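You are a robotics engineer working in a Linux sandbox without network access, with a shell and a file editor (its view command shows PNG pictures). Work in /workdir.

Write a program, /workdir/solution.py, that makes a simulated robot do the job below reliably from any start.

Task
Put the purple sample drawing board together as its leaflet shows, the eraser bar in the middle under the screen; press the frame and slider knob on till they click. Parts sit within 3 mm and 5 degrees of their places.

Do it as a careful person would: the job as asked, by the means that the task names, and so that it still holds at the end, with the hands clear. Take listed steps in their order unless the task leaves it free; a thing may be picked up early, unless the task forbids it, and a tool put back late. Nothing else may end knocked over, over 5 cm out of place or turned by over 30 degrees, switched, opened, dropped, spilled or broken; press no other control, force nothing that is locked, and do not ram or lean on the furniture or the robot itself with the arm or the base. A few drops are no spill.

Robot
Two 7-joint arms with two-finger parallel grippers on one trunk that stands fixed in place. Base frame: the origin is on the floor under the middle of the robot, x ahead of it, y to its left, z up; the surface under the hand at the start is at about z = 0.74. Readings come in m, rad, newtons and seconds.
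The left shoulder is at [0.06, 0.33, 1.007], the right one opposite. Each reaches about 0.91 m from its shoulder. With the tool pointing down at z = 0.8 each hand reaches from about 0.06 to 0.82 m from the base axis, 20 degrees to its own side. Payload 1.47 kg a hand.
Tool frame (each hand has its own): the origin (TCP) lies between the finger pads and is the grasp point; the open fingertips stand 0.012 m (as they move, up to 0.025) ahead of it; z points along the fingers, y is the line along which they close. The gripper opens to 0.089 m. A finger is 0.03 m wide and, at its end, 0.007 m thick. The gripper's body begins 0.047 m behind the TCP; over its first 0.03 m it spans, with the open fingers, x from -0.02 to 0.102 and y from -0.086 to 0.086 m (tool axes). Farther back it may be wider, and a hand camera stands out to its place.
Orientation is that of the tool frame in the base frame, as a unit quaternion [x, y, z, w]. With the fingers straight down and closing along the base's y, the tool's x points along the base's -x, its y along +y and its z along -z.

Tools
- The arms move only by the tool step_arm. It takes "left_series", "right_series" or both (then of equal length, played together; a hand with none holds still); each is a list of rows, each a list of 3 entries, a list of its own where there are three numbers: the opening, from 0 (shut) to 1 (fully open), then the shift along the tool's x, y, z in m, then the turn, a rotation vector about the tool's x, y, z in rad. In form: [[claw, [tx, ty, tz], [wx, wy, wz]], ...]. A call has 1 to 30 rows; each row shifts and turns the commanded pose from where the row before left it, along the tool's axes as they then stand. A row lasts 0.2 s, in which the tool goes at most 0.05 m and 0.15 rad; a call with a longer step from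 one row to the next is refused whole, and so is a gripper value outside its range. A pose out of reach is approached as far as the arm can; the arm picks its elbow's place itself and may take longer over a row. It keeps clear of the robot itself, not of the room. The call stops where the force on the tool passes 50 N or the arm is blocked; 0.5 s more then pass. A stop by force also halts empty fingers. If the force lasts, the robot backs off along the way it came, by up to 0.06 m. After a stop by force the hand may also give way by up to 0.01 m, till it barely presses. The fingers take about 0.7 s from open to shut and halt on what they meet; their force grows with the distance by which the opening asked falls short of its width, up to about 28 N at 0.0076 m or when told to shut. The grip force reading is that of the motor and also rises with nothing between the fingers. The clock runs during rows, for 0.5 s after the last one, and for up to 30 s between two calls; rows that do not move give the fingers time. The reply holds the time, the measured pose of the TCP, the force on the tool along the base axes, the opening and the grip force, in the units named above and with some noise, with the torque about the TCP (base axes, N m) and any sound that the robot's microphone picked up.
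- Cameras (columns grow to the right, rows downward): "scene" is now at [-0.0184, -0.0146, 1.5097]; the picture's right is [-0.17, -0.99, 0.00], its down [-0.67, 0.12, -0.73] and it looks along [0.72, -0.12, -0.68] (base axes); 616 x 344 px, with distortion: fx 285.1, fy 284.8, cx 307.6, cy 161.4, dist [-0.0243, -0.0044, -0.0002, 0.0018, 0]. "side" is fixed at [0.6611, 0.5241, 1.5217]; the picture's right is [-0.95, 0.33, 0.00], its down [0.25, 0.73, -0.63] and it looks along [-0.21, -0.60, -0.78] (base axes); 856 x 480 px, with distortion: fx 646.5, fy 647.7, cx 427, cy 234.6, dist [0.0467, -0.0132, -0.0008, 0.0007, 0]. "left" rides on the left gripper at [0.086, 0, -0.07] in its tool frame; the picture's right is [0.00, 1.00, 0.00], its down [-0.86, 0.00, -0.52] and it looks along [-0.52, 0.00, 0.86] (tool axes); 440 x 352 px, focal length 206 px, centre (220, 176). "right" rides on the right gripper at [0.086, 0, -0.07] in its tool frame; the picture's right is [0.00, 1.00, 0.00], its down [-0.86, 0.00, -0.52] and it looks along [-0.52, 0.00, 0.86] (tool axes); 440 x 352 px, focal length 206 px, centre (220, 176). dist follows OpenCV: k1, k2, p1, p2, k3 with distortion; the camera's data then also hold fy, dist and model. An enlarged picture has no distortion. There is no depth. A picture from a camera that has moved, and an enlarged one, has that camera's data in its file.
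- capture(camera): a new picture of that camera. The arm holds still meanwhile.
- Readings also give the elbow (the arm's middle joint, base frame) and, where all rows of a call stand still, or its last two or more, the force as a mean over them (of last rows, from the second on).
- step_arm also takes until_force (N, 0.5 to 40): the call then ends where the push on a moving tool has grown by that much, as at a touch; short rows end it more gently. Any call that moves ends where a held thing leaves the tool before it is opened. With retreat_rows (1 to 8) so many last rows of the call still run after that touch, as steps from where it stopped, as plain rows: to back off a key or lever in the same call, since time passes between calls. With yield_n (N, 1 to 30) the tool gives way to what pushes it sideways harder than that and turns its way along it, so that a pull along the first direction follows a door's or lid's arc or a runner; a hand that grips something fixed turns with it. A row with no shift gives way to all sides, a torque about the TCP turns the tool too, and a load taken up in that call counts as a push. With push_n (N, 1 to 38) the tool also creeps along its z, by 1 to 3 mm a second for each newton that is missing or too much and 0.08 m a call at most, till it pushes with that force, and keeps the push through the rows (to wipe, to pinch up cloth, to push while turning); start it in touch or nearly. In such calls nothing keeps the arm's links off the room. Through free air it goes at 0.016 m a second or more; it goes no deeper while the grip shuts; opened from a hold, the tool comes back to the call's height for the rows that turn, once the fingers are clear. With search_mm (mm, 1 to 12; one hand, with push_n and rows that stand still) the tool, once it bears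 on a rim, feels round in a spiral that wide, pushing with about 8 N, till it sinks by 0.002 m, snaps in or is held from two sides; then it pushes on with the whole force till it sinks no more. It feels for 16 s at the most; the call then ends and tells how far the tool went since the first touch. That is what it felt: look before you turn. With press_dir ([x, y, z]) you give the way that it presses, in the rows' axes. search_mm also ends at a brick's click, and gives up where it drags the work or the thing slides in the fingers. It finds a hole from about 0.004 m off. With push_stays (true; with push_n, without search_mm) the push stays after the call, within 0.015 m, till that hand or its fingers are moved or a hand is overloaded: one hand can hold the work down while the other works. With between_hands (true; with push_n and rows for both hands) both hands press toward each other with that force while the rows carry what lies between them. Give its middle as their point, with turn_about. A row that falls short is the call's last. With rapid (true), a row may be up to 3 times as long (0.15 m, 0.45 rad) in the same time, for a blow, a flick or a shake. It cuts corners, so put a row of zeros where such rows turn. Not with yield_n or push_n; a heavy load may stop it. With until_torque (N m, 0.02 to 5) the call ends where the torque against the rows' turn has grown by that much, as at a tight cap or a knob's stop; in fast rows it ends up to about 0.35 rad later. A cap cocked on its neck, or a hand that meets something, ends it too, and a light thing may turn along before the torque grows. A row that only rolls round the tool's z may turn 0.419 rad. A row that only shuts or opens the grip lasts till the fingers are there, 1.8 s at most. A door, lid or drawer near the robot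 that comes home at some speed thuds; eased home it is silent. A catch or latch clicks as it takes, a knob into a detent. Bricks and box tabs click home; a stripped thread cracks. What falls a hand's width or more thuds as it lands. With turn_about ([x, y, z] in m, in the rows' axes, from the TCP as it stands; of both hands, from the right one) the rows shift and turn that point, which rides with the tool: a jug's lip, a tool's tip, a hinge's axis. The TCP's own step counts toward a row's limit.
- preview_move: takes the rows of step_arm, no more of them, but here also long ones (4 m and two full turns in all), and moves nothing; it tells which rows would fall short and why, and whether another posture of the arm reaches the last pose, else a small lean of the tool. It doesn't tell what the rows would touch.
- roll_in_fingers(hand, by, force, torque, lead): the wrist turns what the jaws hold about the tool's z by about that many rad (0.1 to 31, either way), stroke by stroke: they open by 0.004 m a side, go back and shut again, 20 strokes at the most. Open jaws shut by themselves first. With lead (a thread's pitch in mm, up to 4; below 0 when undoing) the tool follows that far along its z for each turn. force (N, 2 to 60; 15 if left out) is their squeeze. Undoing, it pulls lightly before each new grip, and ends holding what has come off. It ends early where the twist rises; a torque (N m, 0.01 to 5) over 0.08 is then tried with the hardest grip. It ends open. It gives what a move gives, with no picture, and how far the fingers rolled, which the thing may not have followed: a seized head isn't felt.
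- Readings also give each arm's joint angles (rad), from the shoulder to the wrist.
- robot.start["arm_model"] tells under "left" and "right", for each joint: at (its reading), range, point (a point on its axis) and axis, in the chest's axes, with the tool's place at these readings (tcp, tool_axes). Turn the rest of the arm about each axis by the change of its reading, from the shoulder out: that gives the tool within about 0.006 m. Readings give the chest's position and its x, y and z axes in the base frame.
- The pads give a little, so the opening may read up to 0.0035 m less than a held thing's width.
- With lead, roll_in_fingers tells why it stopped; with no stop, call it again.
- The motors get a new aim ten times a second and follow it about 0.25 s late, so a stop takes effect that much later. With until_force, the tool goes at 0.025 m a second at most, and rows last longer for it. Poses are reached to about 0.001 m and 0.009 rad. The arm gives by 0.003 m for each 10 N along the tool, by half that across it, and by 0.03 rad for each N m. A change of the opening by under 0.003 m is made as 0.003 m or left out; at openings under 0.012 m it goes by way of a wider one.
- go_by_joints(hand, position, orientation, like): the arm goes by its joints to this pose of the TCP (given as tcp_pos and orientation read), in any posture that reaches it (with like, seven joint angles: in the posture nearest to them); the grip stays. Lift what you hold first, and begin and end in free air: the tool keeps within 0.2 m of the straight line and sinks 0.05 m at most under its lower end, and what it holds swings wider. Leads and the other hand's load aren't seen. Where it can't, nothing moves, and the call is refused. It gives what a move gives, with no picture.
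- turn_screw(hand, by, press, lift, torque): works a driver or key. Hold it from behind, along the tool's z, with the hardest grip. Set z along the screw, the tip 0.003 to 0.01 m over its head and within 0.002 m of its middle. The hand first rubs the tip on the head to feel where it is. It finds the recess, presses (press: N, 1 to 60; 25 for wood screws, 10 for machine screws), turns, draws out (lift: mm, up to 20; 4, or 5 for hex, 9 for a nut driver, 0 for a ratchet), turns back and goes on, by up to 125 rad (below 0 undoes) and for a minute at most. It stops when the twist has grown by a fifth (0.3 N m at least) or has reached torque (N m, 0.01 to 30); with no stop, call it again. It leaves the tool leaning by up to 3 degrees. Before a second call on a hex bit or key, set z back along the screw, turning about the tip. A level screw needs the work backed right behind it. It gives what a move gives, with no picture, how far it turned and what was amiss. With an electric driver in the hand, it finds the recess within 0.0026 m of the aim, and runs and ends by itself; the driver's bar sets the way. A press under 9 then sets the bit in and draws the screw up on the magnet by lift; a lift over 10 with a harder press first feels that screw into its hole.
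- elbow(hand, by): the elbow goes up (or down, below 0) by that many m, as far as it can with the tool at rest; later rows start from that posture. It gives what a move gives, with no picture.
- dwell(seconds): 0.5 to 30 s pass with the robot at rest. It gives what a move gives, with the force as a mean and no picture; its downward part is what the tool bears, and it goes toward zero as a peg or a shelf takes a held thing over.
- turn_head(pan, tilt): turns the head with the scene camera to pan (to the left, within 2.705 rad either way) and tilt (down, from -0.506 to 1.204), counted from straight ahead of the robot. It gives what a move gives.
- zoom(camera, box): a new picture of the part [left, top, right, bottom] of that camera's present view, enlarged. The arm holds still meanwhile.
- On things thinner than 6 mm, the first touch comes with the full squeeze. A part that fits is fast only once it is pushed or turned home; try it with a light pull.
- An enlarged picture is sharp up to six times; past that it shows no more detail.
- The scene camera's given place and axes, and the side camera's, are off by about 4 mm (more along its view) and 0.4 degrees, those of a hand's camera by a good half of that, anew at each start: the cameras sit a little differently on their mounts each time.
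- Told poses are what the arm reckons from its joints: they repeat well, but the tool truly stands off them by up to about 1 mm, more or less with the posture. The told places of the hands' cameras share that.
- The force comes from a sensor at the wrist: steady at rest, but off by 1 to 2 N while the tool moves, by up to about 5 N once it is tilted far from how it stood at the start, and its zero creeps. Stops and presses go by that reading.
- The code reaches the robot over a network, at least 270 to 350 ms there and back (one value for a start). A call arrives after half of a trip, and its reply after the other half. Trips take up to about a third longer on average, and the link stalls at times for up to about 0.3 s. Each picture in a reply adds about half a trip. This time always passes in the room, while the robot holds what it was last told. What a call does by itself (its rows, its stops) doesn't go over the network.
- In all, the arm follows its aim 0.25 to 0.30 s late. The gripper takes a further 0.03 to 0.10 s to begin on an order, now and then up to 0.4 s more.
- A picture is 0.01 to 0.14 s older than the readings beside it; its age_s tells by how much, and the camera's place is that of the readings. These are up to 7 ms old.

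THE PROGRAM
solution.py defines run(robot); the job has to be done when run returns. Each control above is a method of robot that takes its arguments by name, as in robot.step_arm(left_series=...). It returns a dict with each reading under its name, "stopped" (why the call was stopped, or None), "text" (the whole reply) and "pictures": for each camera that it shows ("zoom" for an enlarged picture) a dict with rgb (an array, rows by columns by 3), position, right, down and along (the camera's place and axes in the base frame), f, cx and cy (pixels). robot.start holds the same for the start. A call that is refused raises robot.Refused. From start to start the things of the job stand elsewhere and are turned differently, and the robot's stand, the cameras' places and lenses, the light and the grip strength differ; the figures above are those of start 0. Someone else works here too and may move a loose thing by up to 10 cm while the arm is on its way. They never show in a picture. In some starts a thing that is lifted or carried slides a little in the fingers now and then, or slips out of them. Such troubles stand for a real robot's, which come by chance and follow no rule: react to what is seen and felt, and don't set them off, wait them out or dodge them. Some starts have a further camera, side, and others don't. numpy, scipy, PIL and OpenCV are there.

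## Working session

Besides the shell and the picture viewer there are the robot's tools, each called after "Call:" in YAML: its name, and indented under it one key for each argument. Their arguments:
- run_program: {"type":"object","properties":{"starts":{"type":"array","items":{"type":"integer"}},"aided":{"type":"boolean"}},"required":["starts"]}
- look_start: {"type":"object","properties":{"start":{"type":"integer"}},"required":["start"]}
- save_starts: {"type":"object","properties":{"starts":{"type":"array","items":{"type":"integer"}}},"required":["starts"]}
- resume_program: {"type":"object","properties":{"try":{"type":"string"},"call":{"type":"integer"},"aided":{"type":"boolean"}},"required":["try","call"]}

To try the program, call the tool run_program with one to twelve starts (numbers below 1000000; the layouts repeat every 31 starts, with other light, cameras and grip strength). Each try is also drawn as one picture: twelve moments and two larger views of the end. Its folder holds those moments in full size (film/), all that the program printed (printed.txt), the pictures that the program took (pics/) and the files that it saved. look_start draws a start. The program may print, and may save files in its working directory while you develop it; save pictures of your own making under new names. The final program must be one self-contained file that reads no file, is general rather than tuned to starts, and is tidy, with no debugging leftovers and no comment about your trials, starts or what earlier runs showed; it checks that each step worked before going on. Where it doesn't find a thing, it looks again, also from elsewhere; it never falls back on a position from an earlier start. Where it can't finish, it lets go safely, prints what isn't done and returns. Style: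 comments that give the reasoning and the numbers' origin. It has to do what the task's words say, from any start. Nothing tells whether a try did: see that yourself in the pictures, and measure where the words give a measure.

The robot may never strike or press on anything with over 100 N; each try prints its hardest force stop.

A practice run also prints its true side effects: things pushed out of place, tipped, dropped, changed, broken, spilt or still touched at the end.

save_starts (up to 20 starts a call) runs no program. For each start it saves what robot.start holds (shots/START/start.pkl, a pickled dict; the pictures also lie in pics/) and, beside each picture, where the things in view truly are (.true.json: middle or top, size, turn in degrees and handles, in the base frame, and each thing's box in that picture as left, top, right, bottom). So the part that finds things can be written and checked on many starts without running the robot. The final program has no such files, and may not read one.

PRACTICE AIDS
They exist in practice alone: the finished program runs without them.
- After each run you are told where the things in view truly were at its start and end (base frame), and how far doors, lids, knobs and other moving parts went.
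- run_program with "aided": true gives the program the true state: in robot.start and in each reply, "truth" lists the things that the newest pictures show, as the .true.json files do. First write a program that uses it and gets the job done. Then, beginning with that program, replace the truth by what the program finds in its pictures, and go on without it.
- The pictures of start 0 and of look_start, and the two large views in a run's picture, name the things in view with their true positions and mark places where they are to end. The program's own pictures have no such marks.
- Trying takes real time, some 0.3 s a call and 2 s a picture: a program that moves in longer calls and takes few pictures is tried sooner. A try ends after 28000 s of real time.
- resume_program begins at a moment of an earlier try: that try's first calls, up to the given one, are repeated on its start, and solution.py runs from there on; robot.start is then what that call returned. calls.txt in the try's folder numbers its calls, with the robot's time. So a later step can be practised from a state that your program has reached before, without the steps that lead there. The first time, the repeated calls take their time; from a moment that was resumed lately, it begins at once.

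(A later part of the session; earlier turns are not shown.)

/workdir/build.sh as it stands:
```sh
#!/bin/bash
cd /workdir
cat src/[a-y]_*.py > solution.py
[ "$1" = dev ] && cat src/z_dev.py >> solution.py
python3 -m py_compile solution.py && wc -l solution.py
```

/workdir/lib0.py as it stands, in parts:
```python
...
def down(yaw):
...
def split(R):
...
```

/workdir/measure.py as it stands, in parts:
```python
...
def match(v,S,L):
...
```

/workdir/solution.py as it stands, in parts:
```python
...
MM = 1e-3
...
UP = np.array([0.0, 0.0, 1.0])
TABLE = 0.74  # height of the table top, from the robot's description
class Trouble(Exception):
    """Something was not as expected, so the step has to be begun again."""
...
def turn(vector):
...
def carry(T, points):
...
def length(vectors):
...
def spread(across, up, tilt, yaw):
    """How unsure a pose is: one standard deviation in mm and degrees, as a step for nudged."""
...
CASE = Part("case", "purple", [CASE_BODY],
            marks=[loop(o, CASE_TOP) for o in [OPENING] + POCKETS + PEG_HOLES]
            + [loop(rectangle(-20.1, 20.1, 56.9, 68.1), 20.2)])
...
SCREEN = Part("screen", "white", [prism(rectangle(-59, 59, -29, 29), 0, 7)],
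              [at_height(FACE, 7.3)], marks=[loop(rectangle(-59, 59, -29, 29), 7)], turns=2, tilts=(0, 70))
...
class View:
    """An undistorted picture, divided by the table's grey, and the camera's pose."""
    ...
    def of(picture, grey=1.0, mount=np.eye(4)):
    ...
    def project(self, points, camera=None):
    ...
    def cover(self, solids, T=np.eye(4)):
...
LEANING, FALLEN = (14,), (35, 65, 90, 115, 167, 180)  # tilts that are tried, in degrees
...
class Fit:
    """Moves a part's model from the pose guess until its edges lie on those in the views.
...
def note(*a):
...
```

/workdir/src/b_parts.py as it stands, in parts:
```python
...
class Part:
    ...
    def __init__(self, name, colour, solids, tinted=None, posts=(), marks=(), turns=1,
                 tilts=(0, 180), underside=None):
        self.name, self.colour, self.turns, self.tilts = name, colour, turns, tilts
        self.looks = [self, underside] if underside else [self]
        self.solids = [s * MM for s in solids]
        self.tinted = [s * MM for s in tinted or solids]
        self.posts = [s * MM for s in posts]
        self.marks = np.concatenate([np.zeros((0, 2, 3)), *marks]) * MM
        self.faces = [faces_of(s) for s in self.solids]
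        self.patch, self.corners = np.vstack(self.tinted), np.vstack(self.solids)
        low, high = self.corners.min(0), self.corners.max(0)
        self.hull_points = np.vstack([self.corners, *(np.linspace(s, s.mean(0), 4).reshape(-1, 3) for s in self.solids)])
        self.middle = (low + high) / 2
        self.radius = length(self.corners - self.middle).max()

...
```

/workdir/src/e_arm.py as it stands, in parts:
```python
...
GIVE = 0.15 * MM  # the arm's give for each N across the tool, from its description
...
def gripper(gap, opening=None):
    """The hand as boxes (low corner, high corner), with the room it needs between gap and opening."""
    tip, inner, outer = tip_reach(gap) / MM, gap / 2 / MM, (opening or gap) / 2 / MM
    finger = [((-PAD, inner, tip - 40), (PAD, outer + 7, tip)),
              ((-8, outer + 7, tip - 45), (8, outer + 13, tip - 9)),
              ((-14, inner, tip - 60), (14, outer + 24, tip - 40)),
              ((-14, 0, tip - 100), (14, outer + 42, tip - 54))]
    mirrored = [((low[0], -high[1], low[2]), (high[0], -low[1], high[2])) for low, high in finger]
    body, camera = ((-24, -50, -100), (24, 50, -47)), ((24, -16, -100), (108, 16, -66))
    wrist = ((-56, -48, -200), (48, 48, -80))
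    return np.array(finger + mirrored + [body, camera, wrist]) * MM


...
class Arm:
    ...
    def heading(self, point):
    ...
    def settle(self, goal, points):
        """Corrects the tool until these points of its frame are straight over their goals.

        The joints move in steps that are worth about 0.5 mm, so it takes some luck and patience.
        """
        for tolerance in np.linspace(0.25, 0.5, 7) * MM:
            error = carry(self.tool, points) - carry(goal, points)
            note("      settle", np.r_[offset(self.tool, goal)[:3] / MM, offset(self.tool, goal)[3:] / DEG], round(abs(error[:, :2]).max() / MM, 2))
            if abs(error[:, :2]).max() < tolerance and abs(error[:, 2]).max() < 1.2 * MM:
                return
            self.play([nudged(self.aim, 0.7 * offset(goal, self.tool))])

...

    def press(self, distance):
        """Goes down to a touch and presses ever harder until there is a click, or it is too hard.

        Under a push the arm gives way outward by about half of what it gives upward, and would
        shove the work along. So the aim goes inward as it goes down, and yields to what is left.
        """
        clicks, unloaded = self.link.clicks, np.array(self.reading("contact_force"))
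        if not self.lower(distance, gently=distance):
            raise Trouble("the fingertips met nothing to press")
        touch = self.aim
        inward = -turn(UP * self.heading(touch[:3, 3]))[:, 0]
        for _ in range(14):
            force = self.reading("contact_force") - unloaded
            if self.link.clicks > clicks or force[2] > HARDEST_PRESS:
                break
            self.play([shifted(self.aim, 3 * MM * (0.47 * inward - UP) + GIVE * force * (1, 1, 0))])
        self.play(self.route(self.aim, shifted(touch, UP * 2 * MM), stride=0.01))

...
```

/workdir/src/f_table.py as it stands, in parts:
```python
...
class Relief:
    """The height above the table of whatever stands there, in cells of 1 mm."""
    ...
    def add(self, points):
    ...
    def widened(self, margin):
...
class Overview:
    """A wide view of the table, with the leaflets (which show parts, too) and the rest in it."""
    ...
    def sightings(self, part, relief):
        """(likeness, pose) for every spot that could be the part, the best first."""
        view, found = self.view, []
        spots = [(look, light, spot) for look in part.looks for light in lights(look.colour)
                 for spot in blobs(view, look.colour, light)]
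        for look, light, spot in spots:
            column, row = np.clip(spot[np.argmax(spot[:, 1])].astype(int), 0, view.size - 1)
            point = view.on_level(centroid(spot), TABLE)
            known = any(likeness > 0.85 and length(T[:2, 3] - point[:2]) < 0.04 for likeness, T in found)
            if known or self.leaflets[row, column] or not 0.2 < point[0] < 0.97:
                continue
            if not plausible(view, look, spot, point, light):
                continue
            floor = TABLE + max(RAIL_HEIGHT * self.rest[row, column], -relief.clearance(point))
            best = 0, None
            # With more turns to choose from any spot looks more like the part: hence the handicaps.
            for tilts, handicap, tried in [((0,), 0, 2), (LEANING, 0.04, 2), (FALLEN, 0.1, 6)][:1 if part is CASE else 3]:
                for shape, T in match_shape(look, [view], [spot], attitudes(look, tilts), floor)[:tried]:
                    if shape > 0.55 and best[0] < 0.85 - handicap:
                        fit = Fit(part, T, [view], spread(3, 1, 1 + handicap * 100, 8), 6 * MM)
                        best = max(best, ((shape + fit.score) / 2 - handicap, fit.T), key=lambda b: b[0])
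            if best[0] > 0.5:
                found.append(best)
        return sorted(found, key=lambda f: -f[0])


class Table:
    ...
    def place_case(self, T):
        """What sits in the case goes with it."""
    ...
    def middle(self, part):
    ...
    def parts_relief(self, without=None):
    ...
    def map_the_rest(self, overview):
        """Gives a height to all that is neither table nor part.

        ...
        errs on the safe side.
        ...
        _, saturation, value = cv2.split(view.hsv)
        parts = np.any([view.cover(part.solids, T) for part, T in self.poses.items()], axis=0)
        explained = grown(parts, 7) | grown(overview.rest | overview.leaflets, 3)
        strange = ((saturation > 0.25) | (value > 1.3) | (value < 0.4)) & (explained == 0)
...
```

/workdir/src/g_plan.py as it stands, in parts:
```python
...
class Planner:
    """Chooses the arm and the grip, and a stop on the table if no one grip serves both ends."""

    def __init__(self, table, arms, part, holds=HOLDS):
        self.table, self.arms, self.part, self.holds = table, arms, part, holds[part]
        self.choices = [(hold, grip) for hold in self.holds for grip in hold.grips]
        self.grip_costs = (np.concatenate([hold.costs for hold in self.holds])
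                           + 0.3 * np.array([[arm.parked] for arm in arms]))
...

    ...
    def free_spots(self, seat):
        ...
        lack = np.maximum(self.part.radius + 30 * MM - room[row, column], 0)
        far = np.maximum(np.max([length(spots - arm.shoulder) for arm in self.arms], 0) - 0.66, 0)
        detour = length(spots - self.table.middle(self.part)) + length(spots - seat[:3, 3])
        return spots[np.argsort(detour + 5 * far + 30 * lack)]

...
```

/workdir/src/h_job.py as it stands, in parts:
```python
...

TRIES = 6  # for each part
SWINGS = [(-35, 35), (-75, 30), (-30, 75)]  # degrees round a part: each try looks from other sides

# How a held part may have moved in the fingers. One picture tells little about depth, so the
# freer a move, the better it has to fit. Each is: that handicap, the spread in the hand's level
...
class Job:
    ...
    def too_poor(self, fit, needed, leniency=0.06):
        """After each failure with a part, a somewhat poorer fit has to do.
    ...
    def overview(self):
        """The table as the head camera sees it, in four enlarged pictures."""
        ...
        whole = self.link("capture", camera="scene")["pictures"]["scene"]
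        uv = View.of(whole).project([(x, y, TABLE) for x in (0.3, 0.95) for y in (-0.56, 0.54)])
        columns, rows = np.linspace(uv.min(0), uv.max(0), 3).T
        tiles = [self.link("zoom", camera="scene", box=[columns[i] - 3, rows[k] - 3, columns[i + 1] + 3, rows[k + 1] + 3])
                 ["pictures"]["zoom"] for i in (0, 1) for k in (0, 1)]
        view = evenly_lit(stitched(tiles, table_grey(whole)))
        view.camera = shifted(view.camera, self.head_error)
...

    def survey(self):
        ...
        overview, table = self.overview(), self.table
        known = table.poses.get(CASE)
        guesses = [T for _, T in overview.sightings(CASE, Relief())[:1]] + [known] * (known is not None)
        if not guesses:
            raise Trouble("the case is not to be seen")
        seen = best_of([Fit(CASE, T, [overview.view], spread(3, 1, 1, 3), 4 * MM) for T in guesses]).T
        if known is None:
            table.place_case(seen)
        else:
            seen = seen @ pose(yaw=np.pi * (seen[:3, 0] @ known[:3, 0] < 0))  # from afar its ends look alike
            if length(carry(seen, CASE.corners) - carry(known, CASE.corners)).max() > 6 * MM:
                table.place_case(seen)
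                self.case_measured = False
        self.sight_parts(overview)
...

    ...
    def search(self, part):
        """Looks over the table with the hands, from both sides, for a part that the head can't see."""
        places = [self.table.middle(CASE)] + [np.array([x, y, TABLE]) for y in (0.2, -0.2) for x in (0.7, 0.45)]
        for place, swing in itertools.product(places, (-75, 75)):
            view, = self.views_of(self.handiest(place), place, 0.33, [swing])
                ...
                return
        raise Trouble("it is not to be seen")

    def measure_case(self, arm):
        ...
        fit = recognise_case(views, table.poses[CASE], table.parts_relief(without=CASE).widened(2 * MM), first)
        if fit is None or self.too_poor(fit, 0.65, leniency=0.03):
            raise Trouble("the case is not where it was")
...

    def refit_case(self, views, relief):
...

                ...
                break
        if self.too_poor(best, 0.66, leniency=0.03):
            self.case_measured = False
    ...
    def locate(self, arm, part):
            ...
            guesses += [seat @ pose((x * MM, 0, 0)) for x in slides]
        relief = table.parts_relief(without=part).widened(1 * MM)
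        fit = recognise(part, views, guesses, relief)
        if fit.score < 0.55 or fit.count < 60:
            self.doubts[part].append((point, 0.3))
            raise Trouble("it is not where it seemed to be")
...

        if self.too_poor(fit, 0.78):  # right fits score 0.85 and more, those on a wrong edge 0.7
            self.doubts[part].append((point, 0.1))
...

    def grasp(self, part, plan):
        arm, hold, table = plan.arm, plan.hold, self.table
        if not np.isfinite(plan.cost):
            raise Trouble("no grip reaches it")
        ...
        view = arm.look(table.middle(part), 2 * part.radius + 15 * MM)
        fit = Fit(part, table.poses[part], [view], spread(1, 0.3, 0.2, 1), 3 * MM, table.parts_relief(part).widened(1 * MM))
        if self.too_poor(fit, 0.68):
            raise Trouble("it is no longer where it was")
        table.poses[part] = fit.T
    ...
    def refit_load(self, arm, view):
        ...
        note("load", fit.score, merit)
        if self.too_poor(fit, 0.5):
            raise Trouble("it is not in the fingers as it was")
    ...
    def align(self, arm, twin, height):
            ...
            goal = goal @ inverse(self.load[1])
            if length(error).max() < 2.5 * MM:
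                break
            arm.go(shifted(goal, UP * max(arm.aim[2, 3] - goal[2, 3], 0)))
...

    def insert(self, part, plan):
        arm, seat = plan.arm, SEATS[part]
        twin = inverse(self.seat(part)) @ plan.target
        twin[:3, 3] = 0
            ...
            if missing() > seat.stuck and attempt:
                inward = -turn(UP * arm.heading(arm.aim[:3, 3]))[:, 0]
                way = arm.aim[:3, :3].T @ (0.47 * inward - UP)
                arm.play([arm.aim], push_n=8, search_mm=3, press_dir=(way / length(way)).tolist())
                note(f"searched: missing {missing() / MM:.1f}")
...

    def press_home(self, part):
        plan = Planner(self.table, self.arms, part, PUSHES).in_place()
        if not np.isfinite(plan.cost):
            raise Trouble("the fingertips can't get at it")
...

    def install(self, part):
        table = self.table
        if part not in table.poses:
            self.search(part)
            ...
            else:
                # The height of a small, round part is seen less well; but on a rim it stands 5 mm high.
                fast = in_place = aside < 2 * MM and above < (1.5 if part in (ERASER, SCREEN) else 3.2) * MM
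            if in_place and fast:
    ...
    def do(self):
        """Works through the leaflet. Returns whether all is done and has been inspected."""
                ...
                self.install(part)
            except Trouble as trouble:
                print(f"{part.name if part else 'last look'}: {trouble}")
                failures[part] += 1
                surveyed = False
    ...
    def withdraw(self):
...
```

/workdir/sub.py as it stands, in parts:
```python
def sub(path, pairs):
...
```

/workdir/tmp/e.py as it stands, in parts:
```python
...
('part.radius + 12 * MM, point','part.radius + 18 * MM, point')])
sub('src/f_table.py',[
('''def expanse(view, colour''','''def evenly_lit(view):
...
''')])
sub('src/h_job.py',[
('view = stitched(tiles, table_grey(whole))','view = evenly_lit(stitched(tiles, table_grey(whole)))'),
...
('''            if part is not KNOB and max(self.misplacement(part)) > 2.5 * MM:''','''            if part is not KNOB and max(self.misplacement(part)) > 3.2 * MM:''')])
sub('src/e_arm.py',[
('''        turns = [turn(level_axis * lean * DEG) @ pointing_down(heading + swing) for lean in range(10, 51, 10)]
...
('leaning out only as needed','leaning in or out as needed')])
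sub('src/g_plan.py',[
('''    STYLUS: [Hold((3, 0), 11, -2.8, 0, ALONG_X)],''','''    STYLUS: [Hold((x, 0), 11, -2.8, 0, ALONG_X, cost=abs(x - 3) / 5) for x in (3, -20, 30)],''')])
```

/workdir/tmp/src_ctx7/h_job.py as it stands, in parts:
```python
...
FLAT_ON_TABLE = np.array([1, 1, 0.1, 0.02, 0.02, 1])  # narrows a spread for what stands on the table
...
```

```bash
cd /workdir && grep -v "settle" runs/042_start49/log.txt | cut -c1-150 | sed -n 3,40p
```

```text
[9] measure_case left t=386
[19]     fit 13 case [0.9  0.43] 1584 d [ 4.95 -1.09 -0.    0.    0.    0.07] z -0.0 tilt 0.0
[19]   sighted {'cas': (551, 66, 9, 0), 'scr': (556, 75, 8, 0), 'tri': (454, 109, 30, 0), 'squ': (451, 73, 30, 0), 'rou': (912, 403, 10, 0), 'fra': (5
[19] recover t=412
[19] survey t=412
[26]   sighted {'cas': (551, 66, 9, 0), 'scr': (551, 74, 15, 0), 'tri': (459, 111, 23, 0), 'squ': (455, 74, 23, 0), 'era': (550, 53, 17, 0), 'rou': (9
[26] install round stamp t=426
[26] locate left round stamp t=426
[34]     fit 30 round stamp [0.94 0.94 0.94 0.95 0.94 0.95 0.95 0.95 0.95] 320 d [   2.94    2.54   -0.43   -0.52   -0.1  -118.37] z -0.5 tilt 0.4
[34] aside 591.16 above -13.06
[34]   plan left hold 0 pitch 56 roll 0 cost 7.9 staged True tilt after 0
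[34] grasp round stamp  t=443
[40]     fit 38 round stamp [0.88] 195 d [ 0.07  0.39 -0.14 -0.   -0.   -0.03] z -0.2 tilt 0.0
[41]     l {'until_force': 4} F [-1.5, -0.5, 0.8] gap 0.0212 z 0.7769 
[45] set_down left  t=471
[48] contorted [-1.614, 1.276, 1.278, 2.69, -0.686, 0.492, -1.257]
[55]     l {'until_force': 4} F [0.4, 1.0, 0.7] gap 0.0124 z 0.7771 stopped in row 15 (left hand): touch; the commanded pose now lies on the row's lin
[59] locate left round stamp t=502
[63] contorted [-0.194, -0.449, 0.794, 2.77, 0.565, 0.59, 0.227]
[68]     fit 62 round stamp [0.94 0.94 0.94 0.94 0.94 0.94 0.94 0.94 0.94] 313 d [  -0.72   -0.07   -0.84    1.18   -0.76 -150.57] z -0.9 tilt 0.6
[68] aside 127.17 above -13.10
[68]   plan left hold 0 pitch 0 roll 0 cost 0.0 staged False tilt after 0
[68] grasp round stamp  t=517
[72]     fit 71 round stamp [0.96] 231 d [-0.02 -0.04 -0.02  0.02 -0.08  0.03] z -0.1 tilt 0.1
[73]     l {'until_force': 4} F [-0.1, 0.1, 0.0] gap 0.0216 z 0.7747 
[76] insert round stamp  t=535
[81] load 1.0 1.0
[81]     fit 81 round stamp [1.] 33 d [ 0.15 -0.17 -0.03  0.01  0.03  0.  ] z 30.4 tilt 0.3
[81]     fit 81 case [0.93] 98 d [ 0.18 -0.61  0.01 -0.   -0.    0.04] z 0.0 tilt 0.0
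[81] align: 0.58 8.41
[83]     l {'until_force': 4} F [0.0, 0.0, -0.1] gap 0.0124 z 0.797 
[85] load 1.0 1.0
[85]     fit 85 round stamp [1.] 33 d [-0.06 -0.    0.02  0.    0.01  0.  ] z 22.3 tilt 0.3
[85]     fit 85 case [0.95] 83 d [-0.06  0.17 -0.06 -0.   -0.   -0.01] z -0.0 tilt 0.0
[85] align: 1.13 0.39
[87]     l {'until_force': 4} F [-0.3, 0.4, 1.5] gap 0.0124 z 0.7882 
[87] down: missing 0.2
[91] locate left round stamp t=554
```

```bash
cd /workdir && rm -rf tmp/src_ctx8 && cp -r src tmp/src_ctx8 && python3 - <<'E'
import re
from sub import sub
for f in ('src/h_job.py','src/e_arm.py'):
    L=open(f).read().split('\n')
    L=[l for l in L if not re.match(r'\s*note\(',l)]
    open(f,'w').write('\n'.join(L))

sub('src/h_job.py',[
('''TRIES = 6  # for each part
''','''TRIES = 6  # for each part: every pair of viewpoints gets two turns
'''),
('''# How a held part may have moved''','''# The scores that fits need. Shading hides up to a fifth of a part's edges, while a model that
# lies on a wrong edge misses a third. Less will do where a pose is only to be confirmed, and
# least in the fingers, which shade the part.
TO_FIND, TO_CONFIRM, TO_HOLD = 0.78, 0.67, 0.5

# How a held part may have moved'''),
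('''        uv = View.of(whole).project([(x, y, TABLE) for x in (0.3, 0.95) for y in (-0.56, 0.54)])
        columns, rows = np.linspace(uv.min(0), uv.max(0), 3).T
        tiles = [self.link("zoom", camera="scene", box=[columns[i] - 3, rows[k] - 3, columns[i + 1] + 3, rows[k + 1] + 3])
                 ["pictures"]["zoom"] for i in (0, 1) for k in (0, 1)]
''','''        within_reach = [(x, y, TABLE) for x in (0.3, 0.95) for y in (-0.56, 0.54)]
        uv = View.of(whole).project(within_reach)
        columns, rows = np.linspace(uv.min(0), uv.max(0), 3).T
        boxes = [[columns[i] - 3, rows[k] - 3, columns[i + 1] + 3, rows[k + 1] + 3] for i in (0, 1) for k in (0, 1)]
        tiles = [self.link("zoom", camera="scene", box=box)["pictures"]["zoom"] for box in boxes]
'''),
('''        known = table.poses.get(CASE)
        guesses = [T for _, T in overview.sightings(CASE, Relief())[:1]] + [known] * (known is not None)
        if not guesses:
            raise Trouble("the case is not to be seen")
''','''        guesses = [T for _, T in overview.sightings(CASE, Relief())[:1]]
        if not guesses and CASE not in table.poses:
            table.map_the_rest(overview)
            self.search(CASE)
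        known = table.poses.get(CASE)
        guesses += [] if known is None else [known]
'''),
('''            if length(carry(seen, CASE.corners) - carry(known, CASE.corners)).max() > 6 * MM:
                table.place_case(seen)
''','''            if length(carry(seen, CASE.corners) - carry(known, CASE.corners)).max() > 6 * MM:  # beyond its error
                table.place_case(seen)
'''),
('''        """Looks over the table with the hands, from both sides, for a part that the head can't see."""
        places = [self.table.middle(CASE)] + [np.array([x, y, TABLE]) for y in (0.2, -0.2) for x in (0.7, 0.45)]
''','''        """Looks over the table with the hands, from both sides, for a thing that the head can't see."""
        places = [np.array([0.55, 0, TABLE]) if part is CASE else self.table.middle(CASE)]
        places += [np.array([x, y, TABLE]) for y in (0.2, -0.2) for x in (0.7, 0.45)]
'''),
('''        raise Trouble("it is not to be seen")''','''        raise Trouble(f"the {part.name} is not to be seen")'''),
('self.too_poor(fit, 0.65, leniency=0.03)','self.too_poor(fit, TO_CONFIRM, leniency=0.035)'),
('self.too_poor(best, 0.66, leniency=0.03)','self.too_poor(best, TO_CONFIRM, leniency=0.035)'),
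('''self.too_poor(fit, 0.78):  # right fits score 0.85 and more, those on a wrong edge 0.7''','self.too_poor(fit, TO_FIND):'),
('''        fit = Fit(part, table.poses[part], [view], spread(1, 0.3, 0.2, 1), 3 * MM, table.parts_relief(part).widened(1 * MM))
        if self.too_poor(fit, 0.68):
''','''        relief = table.parts_relief(without=part).widened(1 * MM)
        fit = Fit(part, table.poses[part], [view], spread(1, 0.3, 0.2, 1), 3 * MM, relief)
        if self.too_poor(fit, TO_CONFIRM):
'''),
('self.too_poor(fit, 0.5)','self.too_poor(fit, TO_HOLD)'),
('''    def grasp(self, part, plan):
''','''    def grasp(self, part, plan):
        """Takes the part, and checks by touch and by the fingers' gap that it has it."""
'''),
('''    def insert(self, part, plan):
''','''    def insert(self, part, plan):
        """Lowers the held part to a touch. If that comes at the rim it aligns anew, then feels round."""
'''),
('''                inward = -turn(UP * arm.heading(arm.aim[:3, 3]))[:, 0]
                way = arm.aim[:3, :3].T @ (0.47 * inward - UP)
''','''                way = arm.aim[:3, :3].T @ arm.pressing_way()
'''),
('''    def press_home(self, part):
''','''    def press_home(self, part):
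        """Presses with the fingertips from above, so that it doesn't depend on the grip's friction."""
'''),
('''    def install(self, part):
''','''    def install(self, part):
        """Looks at the part and does what it needs next, until it is seen to sit."""
'''),
('''                # The height of a small, round part is seen less well; but on a rim it stands 5 mm high.
''','''                # The task allows 3 mm. A small part's height is seen less well, but on a rim it stands 5 mm high.
'''),
('''            except Trouble as trouble:
                print(f"{part.name if part else 'last look'}: {trouble}")
''','''            except (Trouble, np.linalg.LinAlgError, cv2.error) as trouble:  # a picture may show too little
                print(f"{part.name if part else 'last look'}: {trouble}")
'''),
])
sub('src/e_arm.py',[
('''        The joints move in steps that are worth about 0.5 mm, so it takes some luck and patience.
''','''        The joints move in steps that are worth about 0.5 mm, so it takes several corrections.
'''),
('''    def press(self, distance):
        """Goes down to a touch and presses ever harder until there is a click, or it is too hard.

        Under a push the arm gives way outward by about half of what it gives upward, and would
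        shove the work along. So the aim goes inward as it goes down, and yields to what is left.
        """
''','''    def pressing_way(self):
        """Where the aim has to go for a push straight down.

        The arm gives way outward by about half of what it gives upward, and would shove the work along.
        """
        return -0.47 * turn(UP * self.heading(self.aim[:3, 3]))[:, 0] - UP

    def press(self, distance):
        """Goes down to a touch and presses until there is a click or it is too hard, yielding sideways."""
'''),
('''        touch = self.aim
        inward = -turn(UP * self.heading(touch[:3, 3]))[:, 0]
''','''        touch, way = self.aim, self.pressing_way()
'''),
('3 * MM * (0.47 * inward - UP) + GIVE','3 * MM * way + GIVE'),
])
sub('src/f_table.py',[
('''        parts = np.any([view.cover(part.solids, T) for part, T in self.poses.items()], axis=0)
''','''        parts = view.cover([carry(T, solid) for part, T in self.poses.items() for solid in part.solids])
'''),
])
E
./build.sh; awk 'length>120{print FILENAME":"FNR": "length}' src/[a-y]_*.py; python3 -m pyflakes solution.py 2>&1 | head; grep -n "note(" solution.py; python3 t_stats.py runs/036_* runs/037_* | grep -E "case|grasp" | cut -c1-170
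```

```text
1832 solution.py
src/b_parts.py:67: 121
src/f_table.py:108: 122
src/h_job.py:194: 121
python3.13: No module named pyflakes
('grasp', 'eraser') 26 [0.01 0.66 0.84 0.9  0.96] [0.01 0.6  0.83 0.83 0.84 0.84 0.84 0.85]
('grasp', 'frame') 28 [0.02 0.31 0.87 0.89 0.92] [0.02 0.02 0.86 0.87 0.87 0.87 0.88 0.88]
('grasp', 'knob') 28 [0.82 0.84 0.85 0.97 0.99] [0.82 0.84 0.84 0.85 0.85 0.86 0.86 0.9 ]
('grasp', 'round') 23 [0.   0.88 0.9  0.95 0.98] [0.   0.88 0.9  0.9  0.91 0.91 0.91 0.92]
('grasp', 'screen') 28 [0.82 0.87 0.91 0.94 0.98] [0.82 0.86 0.88 0.88 0.91 0.91 0.92 0.92]
('grasp', 'square') 25 [0.   0.81 0.85 0.92 0.99] [0.   0.8  0.84 0.85 0.85 0.87 0.88 0.9 ]
('grasp', 'stylus') 24 [0.87 0.88 0.93 0.97 0.99] [0.87 0.88 0.9  0.93 0.94 0.95 0.95 0.96]
('grasp', 'triangle') 23 [0.87 0.91 0.93 0.97 1.  ] [0.87 0.91 0.92 0.93 0.93 0.96 0.96 0.97]
('insert', 'case') 384 [0.68 0.76 0.82 0.95 1.  ] [0.68 0.69 0.7  0.71 0.73 0.73 0.74 0.74]
('locate', 'case') 358 [0.73 0.8  0.84 0.94 1.  ] [0.73 0.74 0.74 0.74 0.76 0.76 0.76 0.77]
('measure_case', 'case') 53 [0.16 0.17 0.89 0.92 0.96] [0.16 0.16 0.17 0.17 0.17 0.88 0.89 0.89]
('measure_case', 'eraser') 21 [0.86 0.89 0.91 0.93 0.96] [0.86 0.89 0.9  0.91 0.91 0.92 0.92 0.93]
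('measure_case', 'frame') 4 [0.93 0.93 0.94 0.96 1.  ] [0.93 0.96 0.97 1.  ]
('measure_case', 'round') 2 [0.96 0.96 0.96 0.97 0.98] [0.96 0.98]
('measure_case', 'screen') 1 [0.99 0.99 0.99 0.99 0.99] [0.99]
('measure_case', 'triangle') 2 [0.9  0.9  0.92 0.95 1.  ] [0.9 1. ]
```

```bash
cd /workdir && python3 - <<'E'
from sub import sub
s=open('src/h_job.py').read().replace('leniency=0.035','leniency=0.03').replace('0.78, 0.67, 0.5','0.78, 0.66, 0.5')
open('src/h_job.py','w').write(s)
sub('src/b_parts.py',[
('''        self.hull_points = np.vstack([self.corners, *(np.linspace(s, s.mean(0), 4).reshape(-1, 3) for s in self.solids)])
''','''        self.hull_points = np.vstack([np.linspace(s, s.mean(0), 4).reshape(-1, 3) for s in self.solids])
''')])
sub('src/f_table.py',[
('''            for tilts, handicap, tried in [((0,), 0, 2), (LEANING, 0.04, 2), (FALLEN, 0.1, 6)][:1 if part is CASE else 3]:
''','''            ways = [((0,), 0, 2), (LEANING, 0.04, 2), (FALLEN, 0.1, 6)]
            for tilts, handicap, tried in ways[:1 if part is CASE else 3]:
''')])
E
sed -n 194p src/h_job.py; python3 - <<'E'
import ast,re
src=open('/workdir/solution.py').read()
t=ast.parse(src)
names=set()
for n in ast.walk(t):
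    if isinstance(n,(ast.FunctionDef,ast.ClassDef)): names.add(n.name)
    if isinstance(n,ast.Name) and isinstance(n.ctx,ast.Store): names.add(n.id)
    if isinstance(n,ast.Attribute) and isinstance(n.ctx,ast.Store): names.add(n.attr)
    if isinstance(n,ast.arg): names.add(n.arg)
loads=set()
for n in ast.walk(t):
    if isinstance(n,ast.Name) and isinstance(n.ctx,ast.Load): loads.add(n.id)
    if isinstance(n,ast.Attribute) and isinstance(n.ctx,ast.Load): loads.add(n.attr)
print('unused',sorted(names-loads))
for f in ast.walk(t):
    if isinstance(f,ast.FunctionDef):
        st={n.id for n in ast.walk(f) if isinstance(n,ast.Name) and isinstance(n.ctx,ast.Store)}|{a.arg for a in f.args.args}
        ld={n.id for n in ast.walk(f) if isinstance(n,ast.Name) and isinstance(n.ctx,ast.Load)}
        if st-ld-{'_','self'}: print(f.name,st-ld)
import builtins
print('undefined',{n.id for n in ast.walk(t) if isinstance(n,ast.Name)}-names-set(dir(builtins))-{'np','cv2','collections','itertools','ConvexHull','Rotation'})
E
```

```text
            fit = Fit(CASE, self.table.poses[CASE], views, spread(across, 4, 2, yaw) * FLAT_ON_TABLE, reach * MM, relief)
unused ['_', '__call__', '__init__']
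undefined {'refusal', 'trouble'}
```

```bash
cd /workdir && python3 - <<'E'
from sub import sub
sub('src/h_job.py',[
('''            fit = Fit(CASE, self.table.poses[CASE], views, spread(across, 4, 2, yaw) * FLAT_ON_TABLE, reach * MM, relief)
''','''            unsure = spread(across, 4, 2, yaw) * FLAT_ON_TABLE
            fit = Fit(CASE, self.table.poses[CASE], views, unsure, reach * MM, relief)
'''),
('''        if fit.score < 0.55 or fit.count < 60:
''','''        if fit.score < 0.55 or fit.count < 60:  # about half of its edges are missing, or it hardly shows
'''),
('''            if length(error).max() < 2.5 * MM:
''','''            if length(error).max() < 2.5 * MM:  # over so short a way the readings are exact enough
'''),
])
sub('src/g_plan.py',[
('''    """Chooses the arm and the grip, and a stop on the table if no one grip serves both ends."""
''','''    """Chooses the arm and the grip, and a stop on the table if no one grip serves both ends.

    All costs are preferences on one scale, on which pitching the hand by 30 degrees counts 1.
    The hand must clear things by the measuring error of 1.5 mm, and should by four times that.
    """
'''),
('''        far = np.maximum(np.max([length(spots - arm.shoulder) for arm in self.arms], 0) - 0.66, 0)
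''','''        easy_reach = 0.66  # with the fingers straight down at the table's height
        far = np.maximum(np.max([length(spots - arm.shoulder) for arm in self.arms], 0) - easy_reach, 0)
'''),
])
sub('src/f_table.py',[
('''        """(likeness, pose) for every spot that could be the part, the best first."""
''','''        """(likeness, pose) for every spot that could be the part, the best first.

        The likeness is the mean of two shares: of the area and of the edges that agree with the model.
        """
'''),
])
sub('src/e_arm.py',[
('''    """The hand as boxes (low corner, high corner), with the room it needs between gap and opening."""
''','''    """The hand as boxes (low corner, high corner), with the room it needs between gap and opening.

    The sizes are those of the robot's description; the links' were measured in pictures.
    """
'''),
])
E
cat > exp.py <<'E'

def run(robot):
    try:
        pics = {c: robot.capture(camera=c)["pictures"][c] for c in ("left", "right")}
        robot.start["pictures"] = pics
        job = Job(robot)
        sg = Overview.sightings
        Overview.sightings = lambda self, part, relief: [] if part is CASE and not hasattr(self.view, 'n') else sg(self, part, relief)
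        ins = Job.install
        def install(self, part):
            if part is SCREEN:
                raise KeyboardInterrupt
            return ins(self, part)
        Job.install = install
        try: print(job.do())
        except KeyboardInterrupt: pass
        job.withdraw()
    except Exception: note(traceback.format_exc()); raise
E
./build.sh dev; cat dev_resume.py exp.py >> solution.py; head -3 runs/037_start148/calls.txt
```

```text
1933 solution.py
1 6.0 s step_arm
2 11.8 s step_arm
3 13.2 s turn_head
```

Call:
resume_program:
  try: "037_start148"
  call: 1

```text
start 148: the program ran to its end; ended at 115 s after 62 calls; force stops 0; side effects: none; picture: runs/043_start148/film.png
truly, at the start (base frame, m): drawing board case middle [0.52, 0.013, 0.75], turned 179.0 degrees; eraser bar middle [0.484, 0.286, 0.752], turned -41.0 degrees; screen panel middle [0.723, 0.281, 0.76], turned -88.0 degrees; round shape stamp middle [0.675, 0.129, 0.751], turned -103.0 degrees; square shape stamp middle [0.612, 0.15, 0.751], turned 70.0 degrees; triangle shape stamp middle [0.731, -0.072, 0.751], turned -155.0 degrees; drawing stylus middle [0.562, 0.277, 0.761], turned -88.0 degrees; screen frame middle [0.548, -0.174, 0.748], turned -156.0 degrees; slider knob middle [0.688, 0.022, 0.747], turned -10.0 degrees; parts rest middle [0.653, 0.279, 0.75], turned -88.0 degrees; ring case middle [0.44, -0.445, 0.753], turned -80.0 degrees; capital a sign letter middle [0.575, 0.445, 0.765], turned 170.0 degrees
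truly, at the end (base frame, m): drawing board case middle [0.52, 0.013, 0.75], turned 179.0 degrees; eraser bar middle [0.52, 0.027, 0.757], turned 179.0 degrees; screen panel middle [0.723, 0.281, 0.76], turned -88.0 degrees; round shape stamp middle [0.675, 0.129, 0.751], turned -103.0 degrees; square shape stamp middle [0.612, 0.15, 0.751], turned 70.0 degrees; triangle shape stamp middle [0.731, -0.072, 0.751], turned -155.0 degrees; drawing stylus middle [0.562, 0.277, 0.761], turned -88.0 degrees; screen frame middle [0.548, -0.174, 0.748], turned -156.0 degrees; slider knob middle [0.688, 0.022, 0.747], turned -10.0 degrees; pink birthday box left front ear middle [0.318, -0.553, 0.741], turned to -0.0 degrees (shut 90.0, open 0.0); pink birthday box left side middle [0.41, -0.553, 0.741], turned to -0.0 degrees (shut 90.0, open 0.0); pink birthday box front wall middle [0.318, -0.66, 0.741], turned to -0.0 degrees (shut 90.0, open 0.0); pink birthday box wall top middle [0.289, -0.66, 0.741], turned to -0.0 degrees (shut 90.0, open 0.0); pink birthday box inner wall middle [0.261, -0.66, 0.741], turned to -0.0 degrees (shut 90.0, open 0.0); pink birthday box middle [0.41, -0.66, 0.741], turned -90.0 degrees; ring case middle [0.44, -0.445, 0.753], turned -80.0 degrees
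truly, parts that move: pink birthday box left front ear turns from 90 (shut) to 0 (open) degrees: -0 at the start, -0 to -0 on the way, -0 at the end; pink birthday box left side turns from 90 (shut) to 0 (open) degrees: -0 at the start, -0 to -0 on the way, -0 at the end; pink birthday box front wall turns from 90 (shut) to 0 (open) degrees: -0 at the start, -0 to -0 on the way, -0 at the end; pink birthday box wall top turns from 90 (shut) to 0 (open) degrees: -0 at the start, -0 to -0 on the way, -0 at the end; pink birthday box inner wall turns from 90 (shut) to 0 (open) degrees: -0 at the start, -0 to -0 on the way, -0 at the end
```

```bash
cd /workdir && ./build.sh && awk 'length>120' solution.py | wc -l; grep -nE "note\(|open\(|import os|pickle|truth" solution.py; cp solution.py tmp/final_a.py; ls runs/043_start148
```

```text
1845 solution.py
0
calls.txt
film
film.png
held
log.txt
ov
pics
printed.txt
solution.py
```

Call:
run_program:
  starts: [154,155,156,157,158,159,160,161,162,163,164,165]

```text
start 154: the program ran to its end; ended at 731 s after 451 calls; force stops 0; side effects: none; picture: runs/044_start154/film.png
truly, at the start (base frame, m): drawing board case middle [0.607, -0.09, 0.75], turned -90.0 degrees; eraser bar middle [0.621, 0.205, 0.752], turned 85.0 degrees; screen panel middle [0.723, 0.131, 0.76], turned -84.0 degrees; round shape stamp middle [0.735, -0.122, 0.751], turned 25.0 degrees; square shape stamp middle [0.726, -0.204, 0.751], turned 171.0 degrees; triangle shape stamp middle [0.468, -0.078, 0.751], turned 9.0 degrees; drawing stylus middle [0.563, 0.114, 0.761], turned -84.0 degrees; screen frame middle [0.584, -0.34, 0.748], turned 130.0 degrees; slider knob middle [0.712, 0.007, 0.747], turned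 -83.0 degrees; capital a sign letter middle [0.575, 0.295, 0.765], turned 170.0 degrees; parts rest middle [0.654, 0.124, 0.75], turned -84.0 degrees; capital h sign letter middle [0.66, 0.27, 0.765], turned -82.0 degrees; capital h sign letter middle [0.56, 0.38, 0.765], turned -78.0 degrees; capital b sign letter middle [0.645, 0.345, 0.765], turned -110.0 degrees
truly, at the end (base frame, m): drawing board case middle [0.607, -0.088, 0.75], turned -90.0 degrees; eraser bar middle [0.594, -0.089, 0.757], turned -90.0 degrees; screen panel middle [0.615, -0.088, 0.756], turned -90.0 degrees; round shape stamp middle [0.57, 0.008, 0.764], turned -22.0 degrees; square shape stamp middle [0.605, 0.008, 0.764], turned 90.0 degrees; triangle shape stamp middle [0.638, 0.012, 0.764], turned 30.0 degrees; drawing stylus middle [0.605, -0.184, 0.76], turned 0.0 degrees; screen frame middle [0.615, -0.088, 0.761], turned -90.0 degrees; slider knob middle [0.555, -0.089, 0.769], turned -115.0 degrees; ring case middle [0.44, -0.595, 0.753], turned -80.0 degrees; pink birthday box left front ear middle [0.318, -0.703, 0.741], turned to -0.0 degrees (shut 90.0, open 0.0); pink birthday box left side middle [0.411, -0.703, 0.741], turned to -0.0 degrees (shut 90.0, open 0.0); capital r sign letter middle [0.55, 0.57, 0.765], turned -30.0 degrees; capital t sign letter middle [0.555, 0.47, 0.765], turned -125.0 degrees; pink birthday box left back ear middle [0.502, -0.703, 0.741], turned to 0.0 degrees (shut 90.0, open 0.0); capital y sign letter middle [0.555, 0.67, 0.765], turned 10.0 degrees
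truly, parts that move: pink birthday box left front ear turns from 90 (shut) to 0 (open) degrees: -0 at the start, -0 to -0 on the way, -0 at the end; pink birthday box left side turns from 90 (shut) to 0 (open) degrees: -0 at the start, -0 to -0 on the way, -0 at the end; pink birthday box left back ear turns from 90 (shut) to 0 (open) degrees: 0 at the start, 0 to 0 on the way, 0 at the end; pink birthday box front wall turns from 90 (shut) to 0 (open) degrees: -0 at the start, -0 to -0 on the way, -0 at the end; pink birthday box wall top turns from 90 (shut) to 0 (open) degrees: -0 at the start, -0 to -0 on the way, -0 at the end; pink birthday box left lid wing turns from 90 (shut) to 0 (open) degrees: 0 at the start, 0 to 0 on the way, 0 at the end
triangle stamp: it is no longer where it was
The drawing board is put together.

start 155: the program ran to its end; ended at 747 s after 453 calls; force stops 0; side effects: none; picture: runs/044_start155/film.png
truly, at the start (base frame, m): drawing board case middle [0.607, -0.09, 0.75], turned -90.0 degrees; eraser bar middle [0.501, 0.092, 0.752], turned 170.0 degrees; screen panel middle [0.726, 0.113, 0.76], turned -91.0 degrees; round shape stamp middle [0.74, 0.009, 0.751], turned 97.0 degrees; square shape stamp middle [0.509, 0.221, 0.751], turned 46.0 degrees; triangle shape stamp middle [0.48, -0.154, 0.751], turned -101.0 degrees; drawing stylus middle [0.565, 0.115, 0.761], turned -91.0 degrees; screen frame middle [0.534, -0.29, 0.748], turned -176.0 degrees; slider knob middle [0.743, -0.26, 0.747], turned 93.0 degrees; capital a sign letter middle [0.575, 0.295, 0.765], turned 170.0 degrees; capital h sign letter middle [0.56, 0.38, 0.765], turned -78.0 degrees; capital h sign letter middle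 [0.66, 0.27, 0.765], turned -82.0 degrees; parts rest middle [0.656, 0.114, 0.75], turned -91.0 degrees; capital b sign letter middle [0.645, 0.345, 0.765], turned -110.0 degrees; capital t sign letter middle [0.555, 0.47, 0.765], turned -125.0 degrees; capital p sign letter middle [0.73, 0.335, 0.765], turned -165.0 degrees
truly, at the end (base frame, m): drawing board case middle [0.606, -0.09, 0.75], turned -90.0 degrees; eraser bar middle [0.592, -0.091, 0.757], turned -90.0 degrees; screen panel middle [0.613, -0.09, 0.756], turned -90.0 degrees; round shape stamp middle [0.569, 0.006, 0.764], turned 44.0 degrees; square shape stamp middle [0.604, 0.006, 0.764], turned 1.0 degrees; triangle shape stamp middle [0.641, 0.006, 0.764], turned -90.0 degrees; drawing stylus middle [0.605, -0.186, 0.76], turned 0.0 degrees; screen frame middle [0.614, -0.09, 0.761], turned -90.0 degrees; slider knob middle [0.553, -0.091, 0.769], turned 91.0 degrees; ring case middle [0.44, -0.595, 0.753], turned -80.0 degrees; pink birthday box left front ear middle [0.318, -0.703, 0.741], turned to -0.0 degrees (shut 90.0, open 0.0); pink birthday box left side middle [0.411, -0.703, 0.741], turned to -0.0 degrees (shut 90.0, open 0.0); capital r sign letter middle [0.55, 0.57, 0.765], turned -30.0 degrees; capital t sign letter middle [0.555, 0.47, 0.765], turned -125.0 degrees; pink birthday box left back ear middle [0.502, -0.703, 0.741], turned to 0.0 degrees (shut 90.0, open 0.0); capital y sign letter middle [0.555, 0.67, 0.765], turned 10.0 degrees
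truly, parts that move: pink birthday box left front ear turns from 90 (shut) to 0 (open) degrees: -0 at the start, -0 to -0 on the way, -0 at the end; pink birthday box left side turns from 90 (shut) to 0 (open) degrees: -0 at the start, -0 to -0 on the way, -0 at the end; pink birthday box left back ear turns from 90 (shut) to 0 (open) degrees: 0 at the start, 0 to 0 on the way, 0 at the end; pink birthday box front wall turns from 90 (shut) to 0 (open) degrees: -0 at the start, -0 to -0 on the way, -0 at the end; pink birthday box left lid wing turns from 90 (shut) to 0 (open) degrees: 0 at the start, 0 to 0 on the way, 0 at the end
eraser bar: it is no longer where it was
The drawing board is put together.

start 156: the program ran to its end; ended at 669 s after 425 calls; force stops 0; side effects: none; picture: runs/044_start156/film.png
truly, at the start (base frame, m): drawing board case middle [0.604, 0.07, 0.75], turned -87.0 degrees; eraser bar middle [0.79, 0.341, 0.752], turned 17.0 degrees; screen panel middle [0.72, 0.28, 0.76], turned -90.0 degrees; round shape stamp middle [0.43, 0.156, 0.751], turned -31.0 degrees; square shape stamp middle [0.439, 0.285, 0.751], turned -149.0 degrees; triangle shape stamp middle [0.749, 0.145, 0.751], turned -85.0 degrees; drawing stylus middle [0.559, 0.28, 0.761], turned -90.0 degrees; screen frame middle [0.631, -0.172, 0.748], turned -112.0 degrees; slider knob middle [0.722, 0.002, 0.747], turned -120.0 degrees; capital a sign letter middle [0.575, 0.445, 0.765], turned 170.0 degrees; capital h sign letter middle [0.56, 0.53, 0.765], turned -78.0 degrees; capital h sign letter middle [0.66, 0.42, 0.765], turned -82.0 degrees; capital b sign letter middle [0.645, 0.495, 0.765], turned -110.0 degrees; parts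 rest middle [0.65, 0.28, 0.75], turned -90.0 degrees; capital t sign letter middle [0.555, 0.62, 0.765], turned -125.0 degrees
truly, at the end (base frame, m): drawing board case middle [0.605, 0.07, 0.75], turned -87.0 degrees; eraser bar middle [0.591, 0.068, 0.757], turned -87.0 degrees; screen panel middle [0.612, 0.07, 0.756], turned -87.0 degrees; round shape stamp middle [0.564, 0.164, 0.764], turned -118.0 degrees; square shape stamp middle [0.599, 0.166, 0.764], turned 93.0 degrees; triangle shape stamp middle [0.637, 0.167, 0.764], turned -87.0 degrees; drawing stylus middle [0.608, -0.026, 0.76], turned 3.0 degrees; screen frame middle [0.613, 0.07, 0.761], turned -87.0 degrees; slider knob middle [0.552, 0.066, 0.769], turned -147.0 degrees; pink birthday box left front ear middle [0.318, -0.553, 0.741], turned to -0.0 degrees (shut 90.0, open 0.0); pink birthday box left side middle [0.411, -0.553, 0.741], turned to -0.0 degrees (shut 90.0, open 0.0); pink birthday box front wall middle [0.318, -0.66, 0.741], turned to -0.0 degrees (shut 90.0, open 0.0); pink birthday box wall top middle [0.289, -0.66, 0.741], turned to -0.0 degrees (shut 90.0, open 0.0); pink birthday box inner wall middle [0.261, -0.66, 0.741], turned to -0.0 degrees (shut 90.0, open 0.0); pink birthday box middle [0.411, -0.66, 0.741], turned -90.0 degrees; ring case middle [0.44, -0.445, 0.753], turned -80.0 degrees
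truly, parts that move: pink birthday box left front ear turns from 90 (shut) to 0 (open) degrees: -0 at the start, -0 to -0 on the way, -0 at the end; pink birthday box left side turns from 90 (shut) to 0 (open) degrees: -0 at the start, -0 to -0 on the way, -0 at the end; pink birthday box front wall turns from 90 (shut) to 0 (open) degrees: -0 at the start, -0 to -0 on the way, -0 at the end; pink birthday box wall top turns from 90 (shut) to 0 (open) degrees: -0 at the start, -0 to -0 on the way, -0 at the end; pink birthday box inner wall turns from 90 (shut) to 0 (open) degrees: -0 at the start, -0 to -0 on the way, -0 at the end; pink birthday box left back ear turns from 90 (shut) to 0 (open) degrees: 0 at the start, 0 to 0 on the way, 0 at the end; pink birthday box left lid wing turns from 90 (shut) to 0 (open) degrees: 0 at the start, 0 to 0 on the way, 0 at the end
The drawing board is put together.

start 157: the program ran to its end; ended at 716 s after 456 calls; force stops 0; side effects: none; picture: runs/044_start157/film.png
truly, at the start (base frame, m): drawing board case middle [0.549, -0.037, 0.75], turned -177.0 degrees; eraser bar middle [0.645, 0.1, 0.752], turned -88.0 degrees; screen panel middle [0.692, 0.221, 0.76], turned -101.0 degrees; round shape stamp middle [0.723, -0.089, 0.751], turned 68.0 degrees; square shape stamp middle [0.71, -0.021, 0.751], turned 44.0 degrees; triangle shape stamp middle [0.721, 0.055, 0.751], turned -29.0 degrees; drawing stylus middle [0.534, 0.253, 0.761], turned -101.0 degrees; screen frame middle [0.677, -0.22, 0.748], turned -128.0 degrees; slider knob middle [0.567, 0.093, 0.747], turned -160.0 degrees; parts rest middle [0.624, 0.235, 0.75], turned -101.0 degrees; capital a sign letter middle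 [0.575, 0.395, 0.765], turned 170.0 degrees; capital h sign letter middle [0.66, 0.37, 0.765], turned -82.0 degrees; capital h sign letter middle [0.56, 0.48, 0.765], turned -78.0 degrees; capital b sign letter middle [0.645, 0.445, 0.765], turned -110.0 degrees
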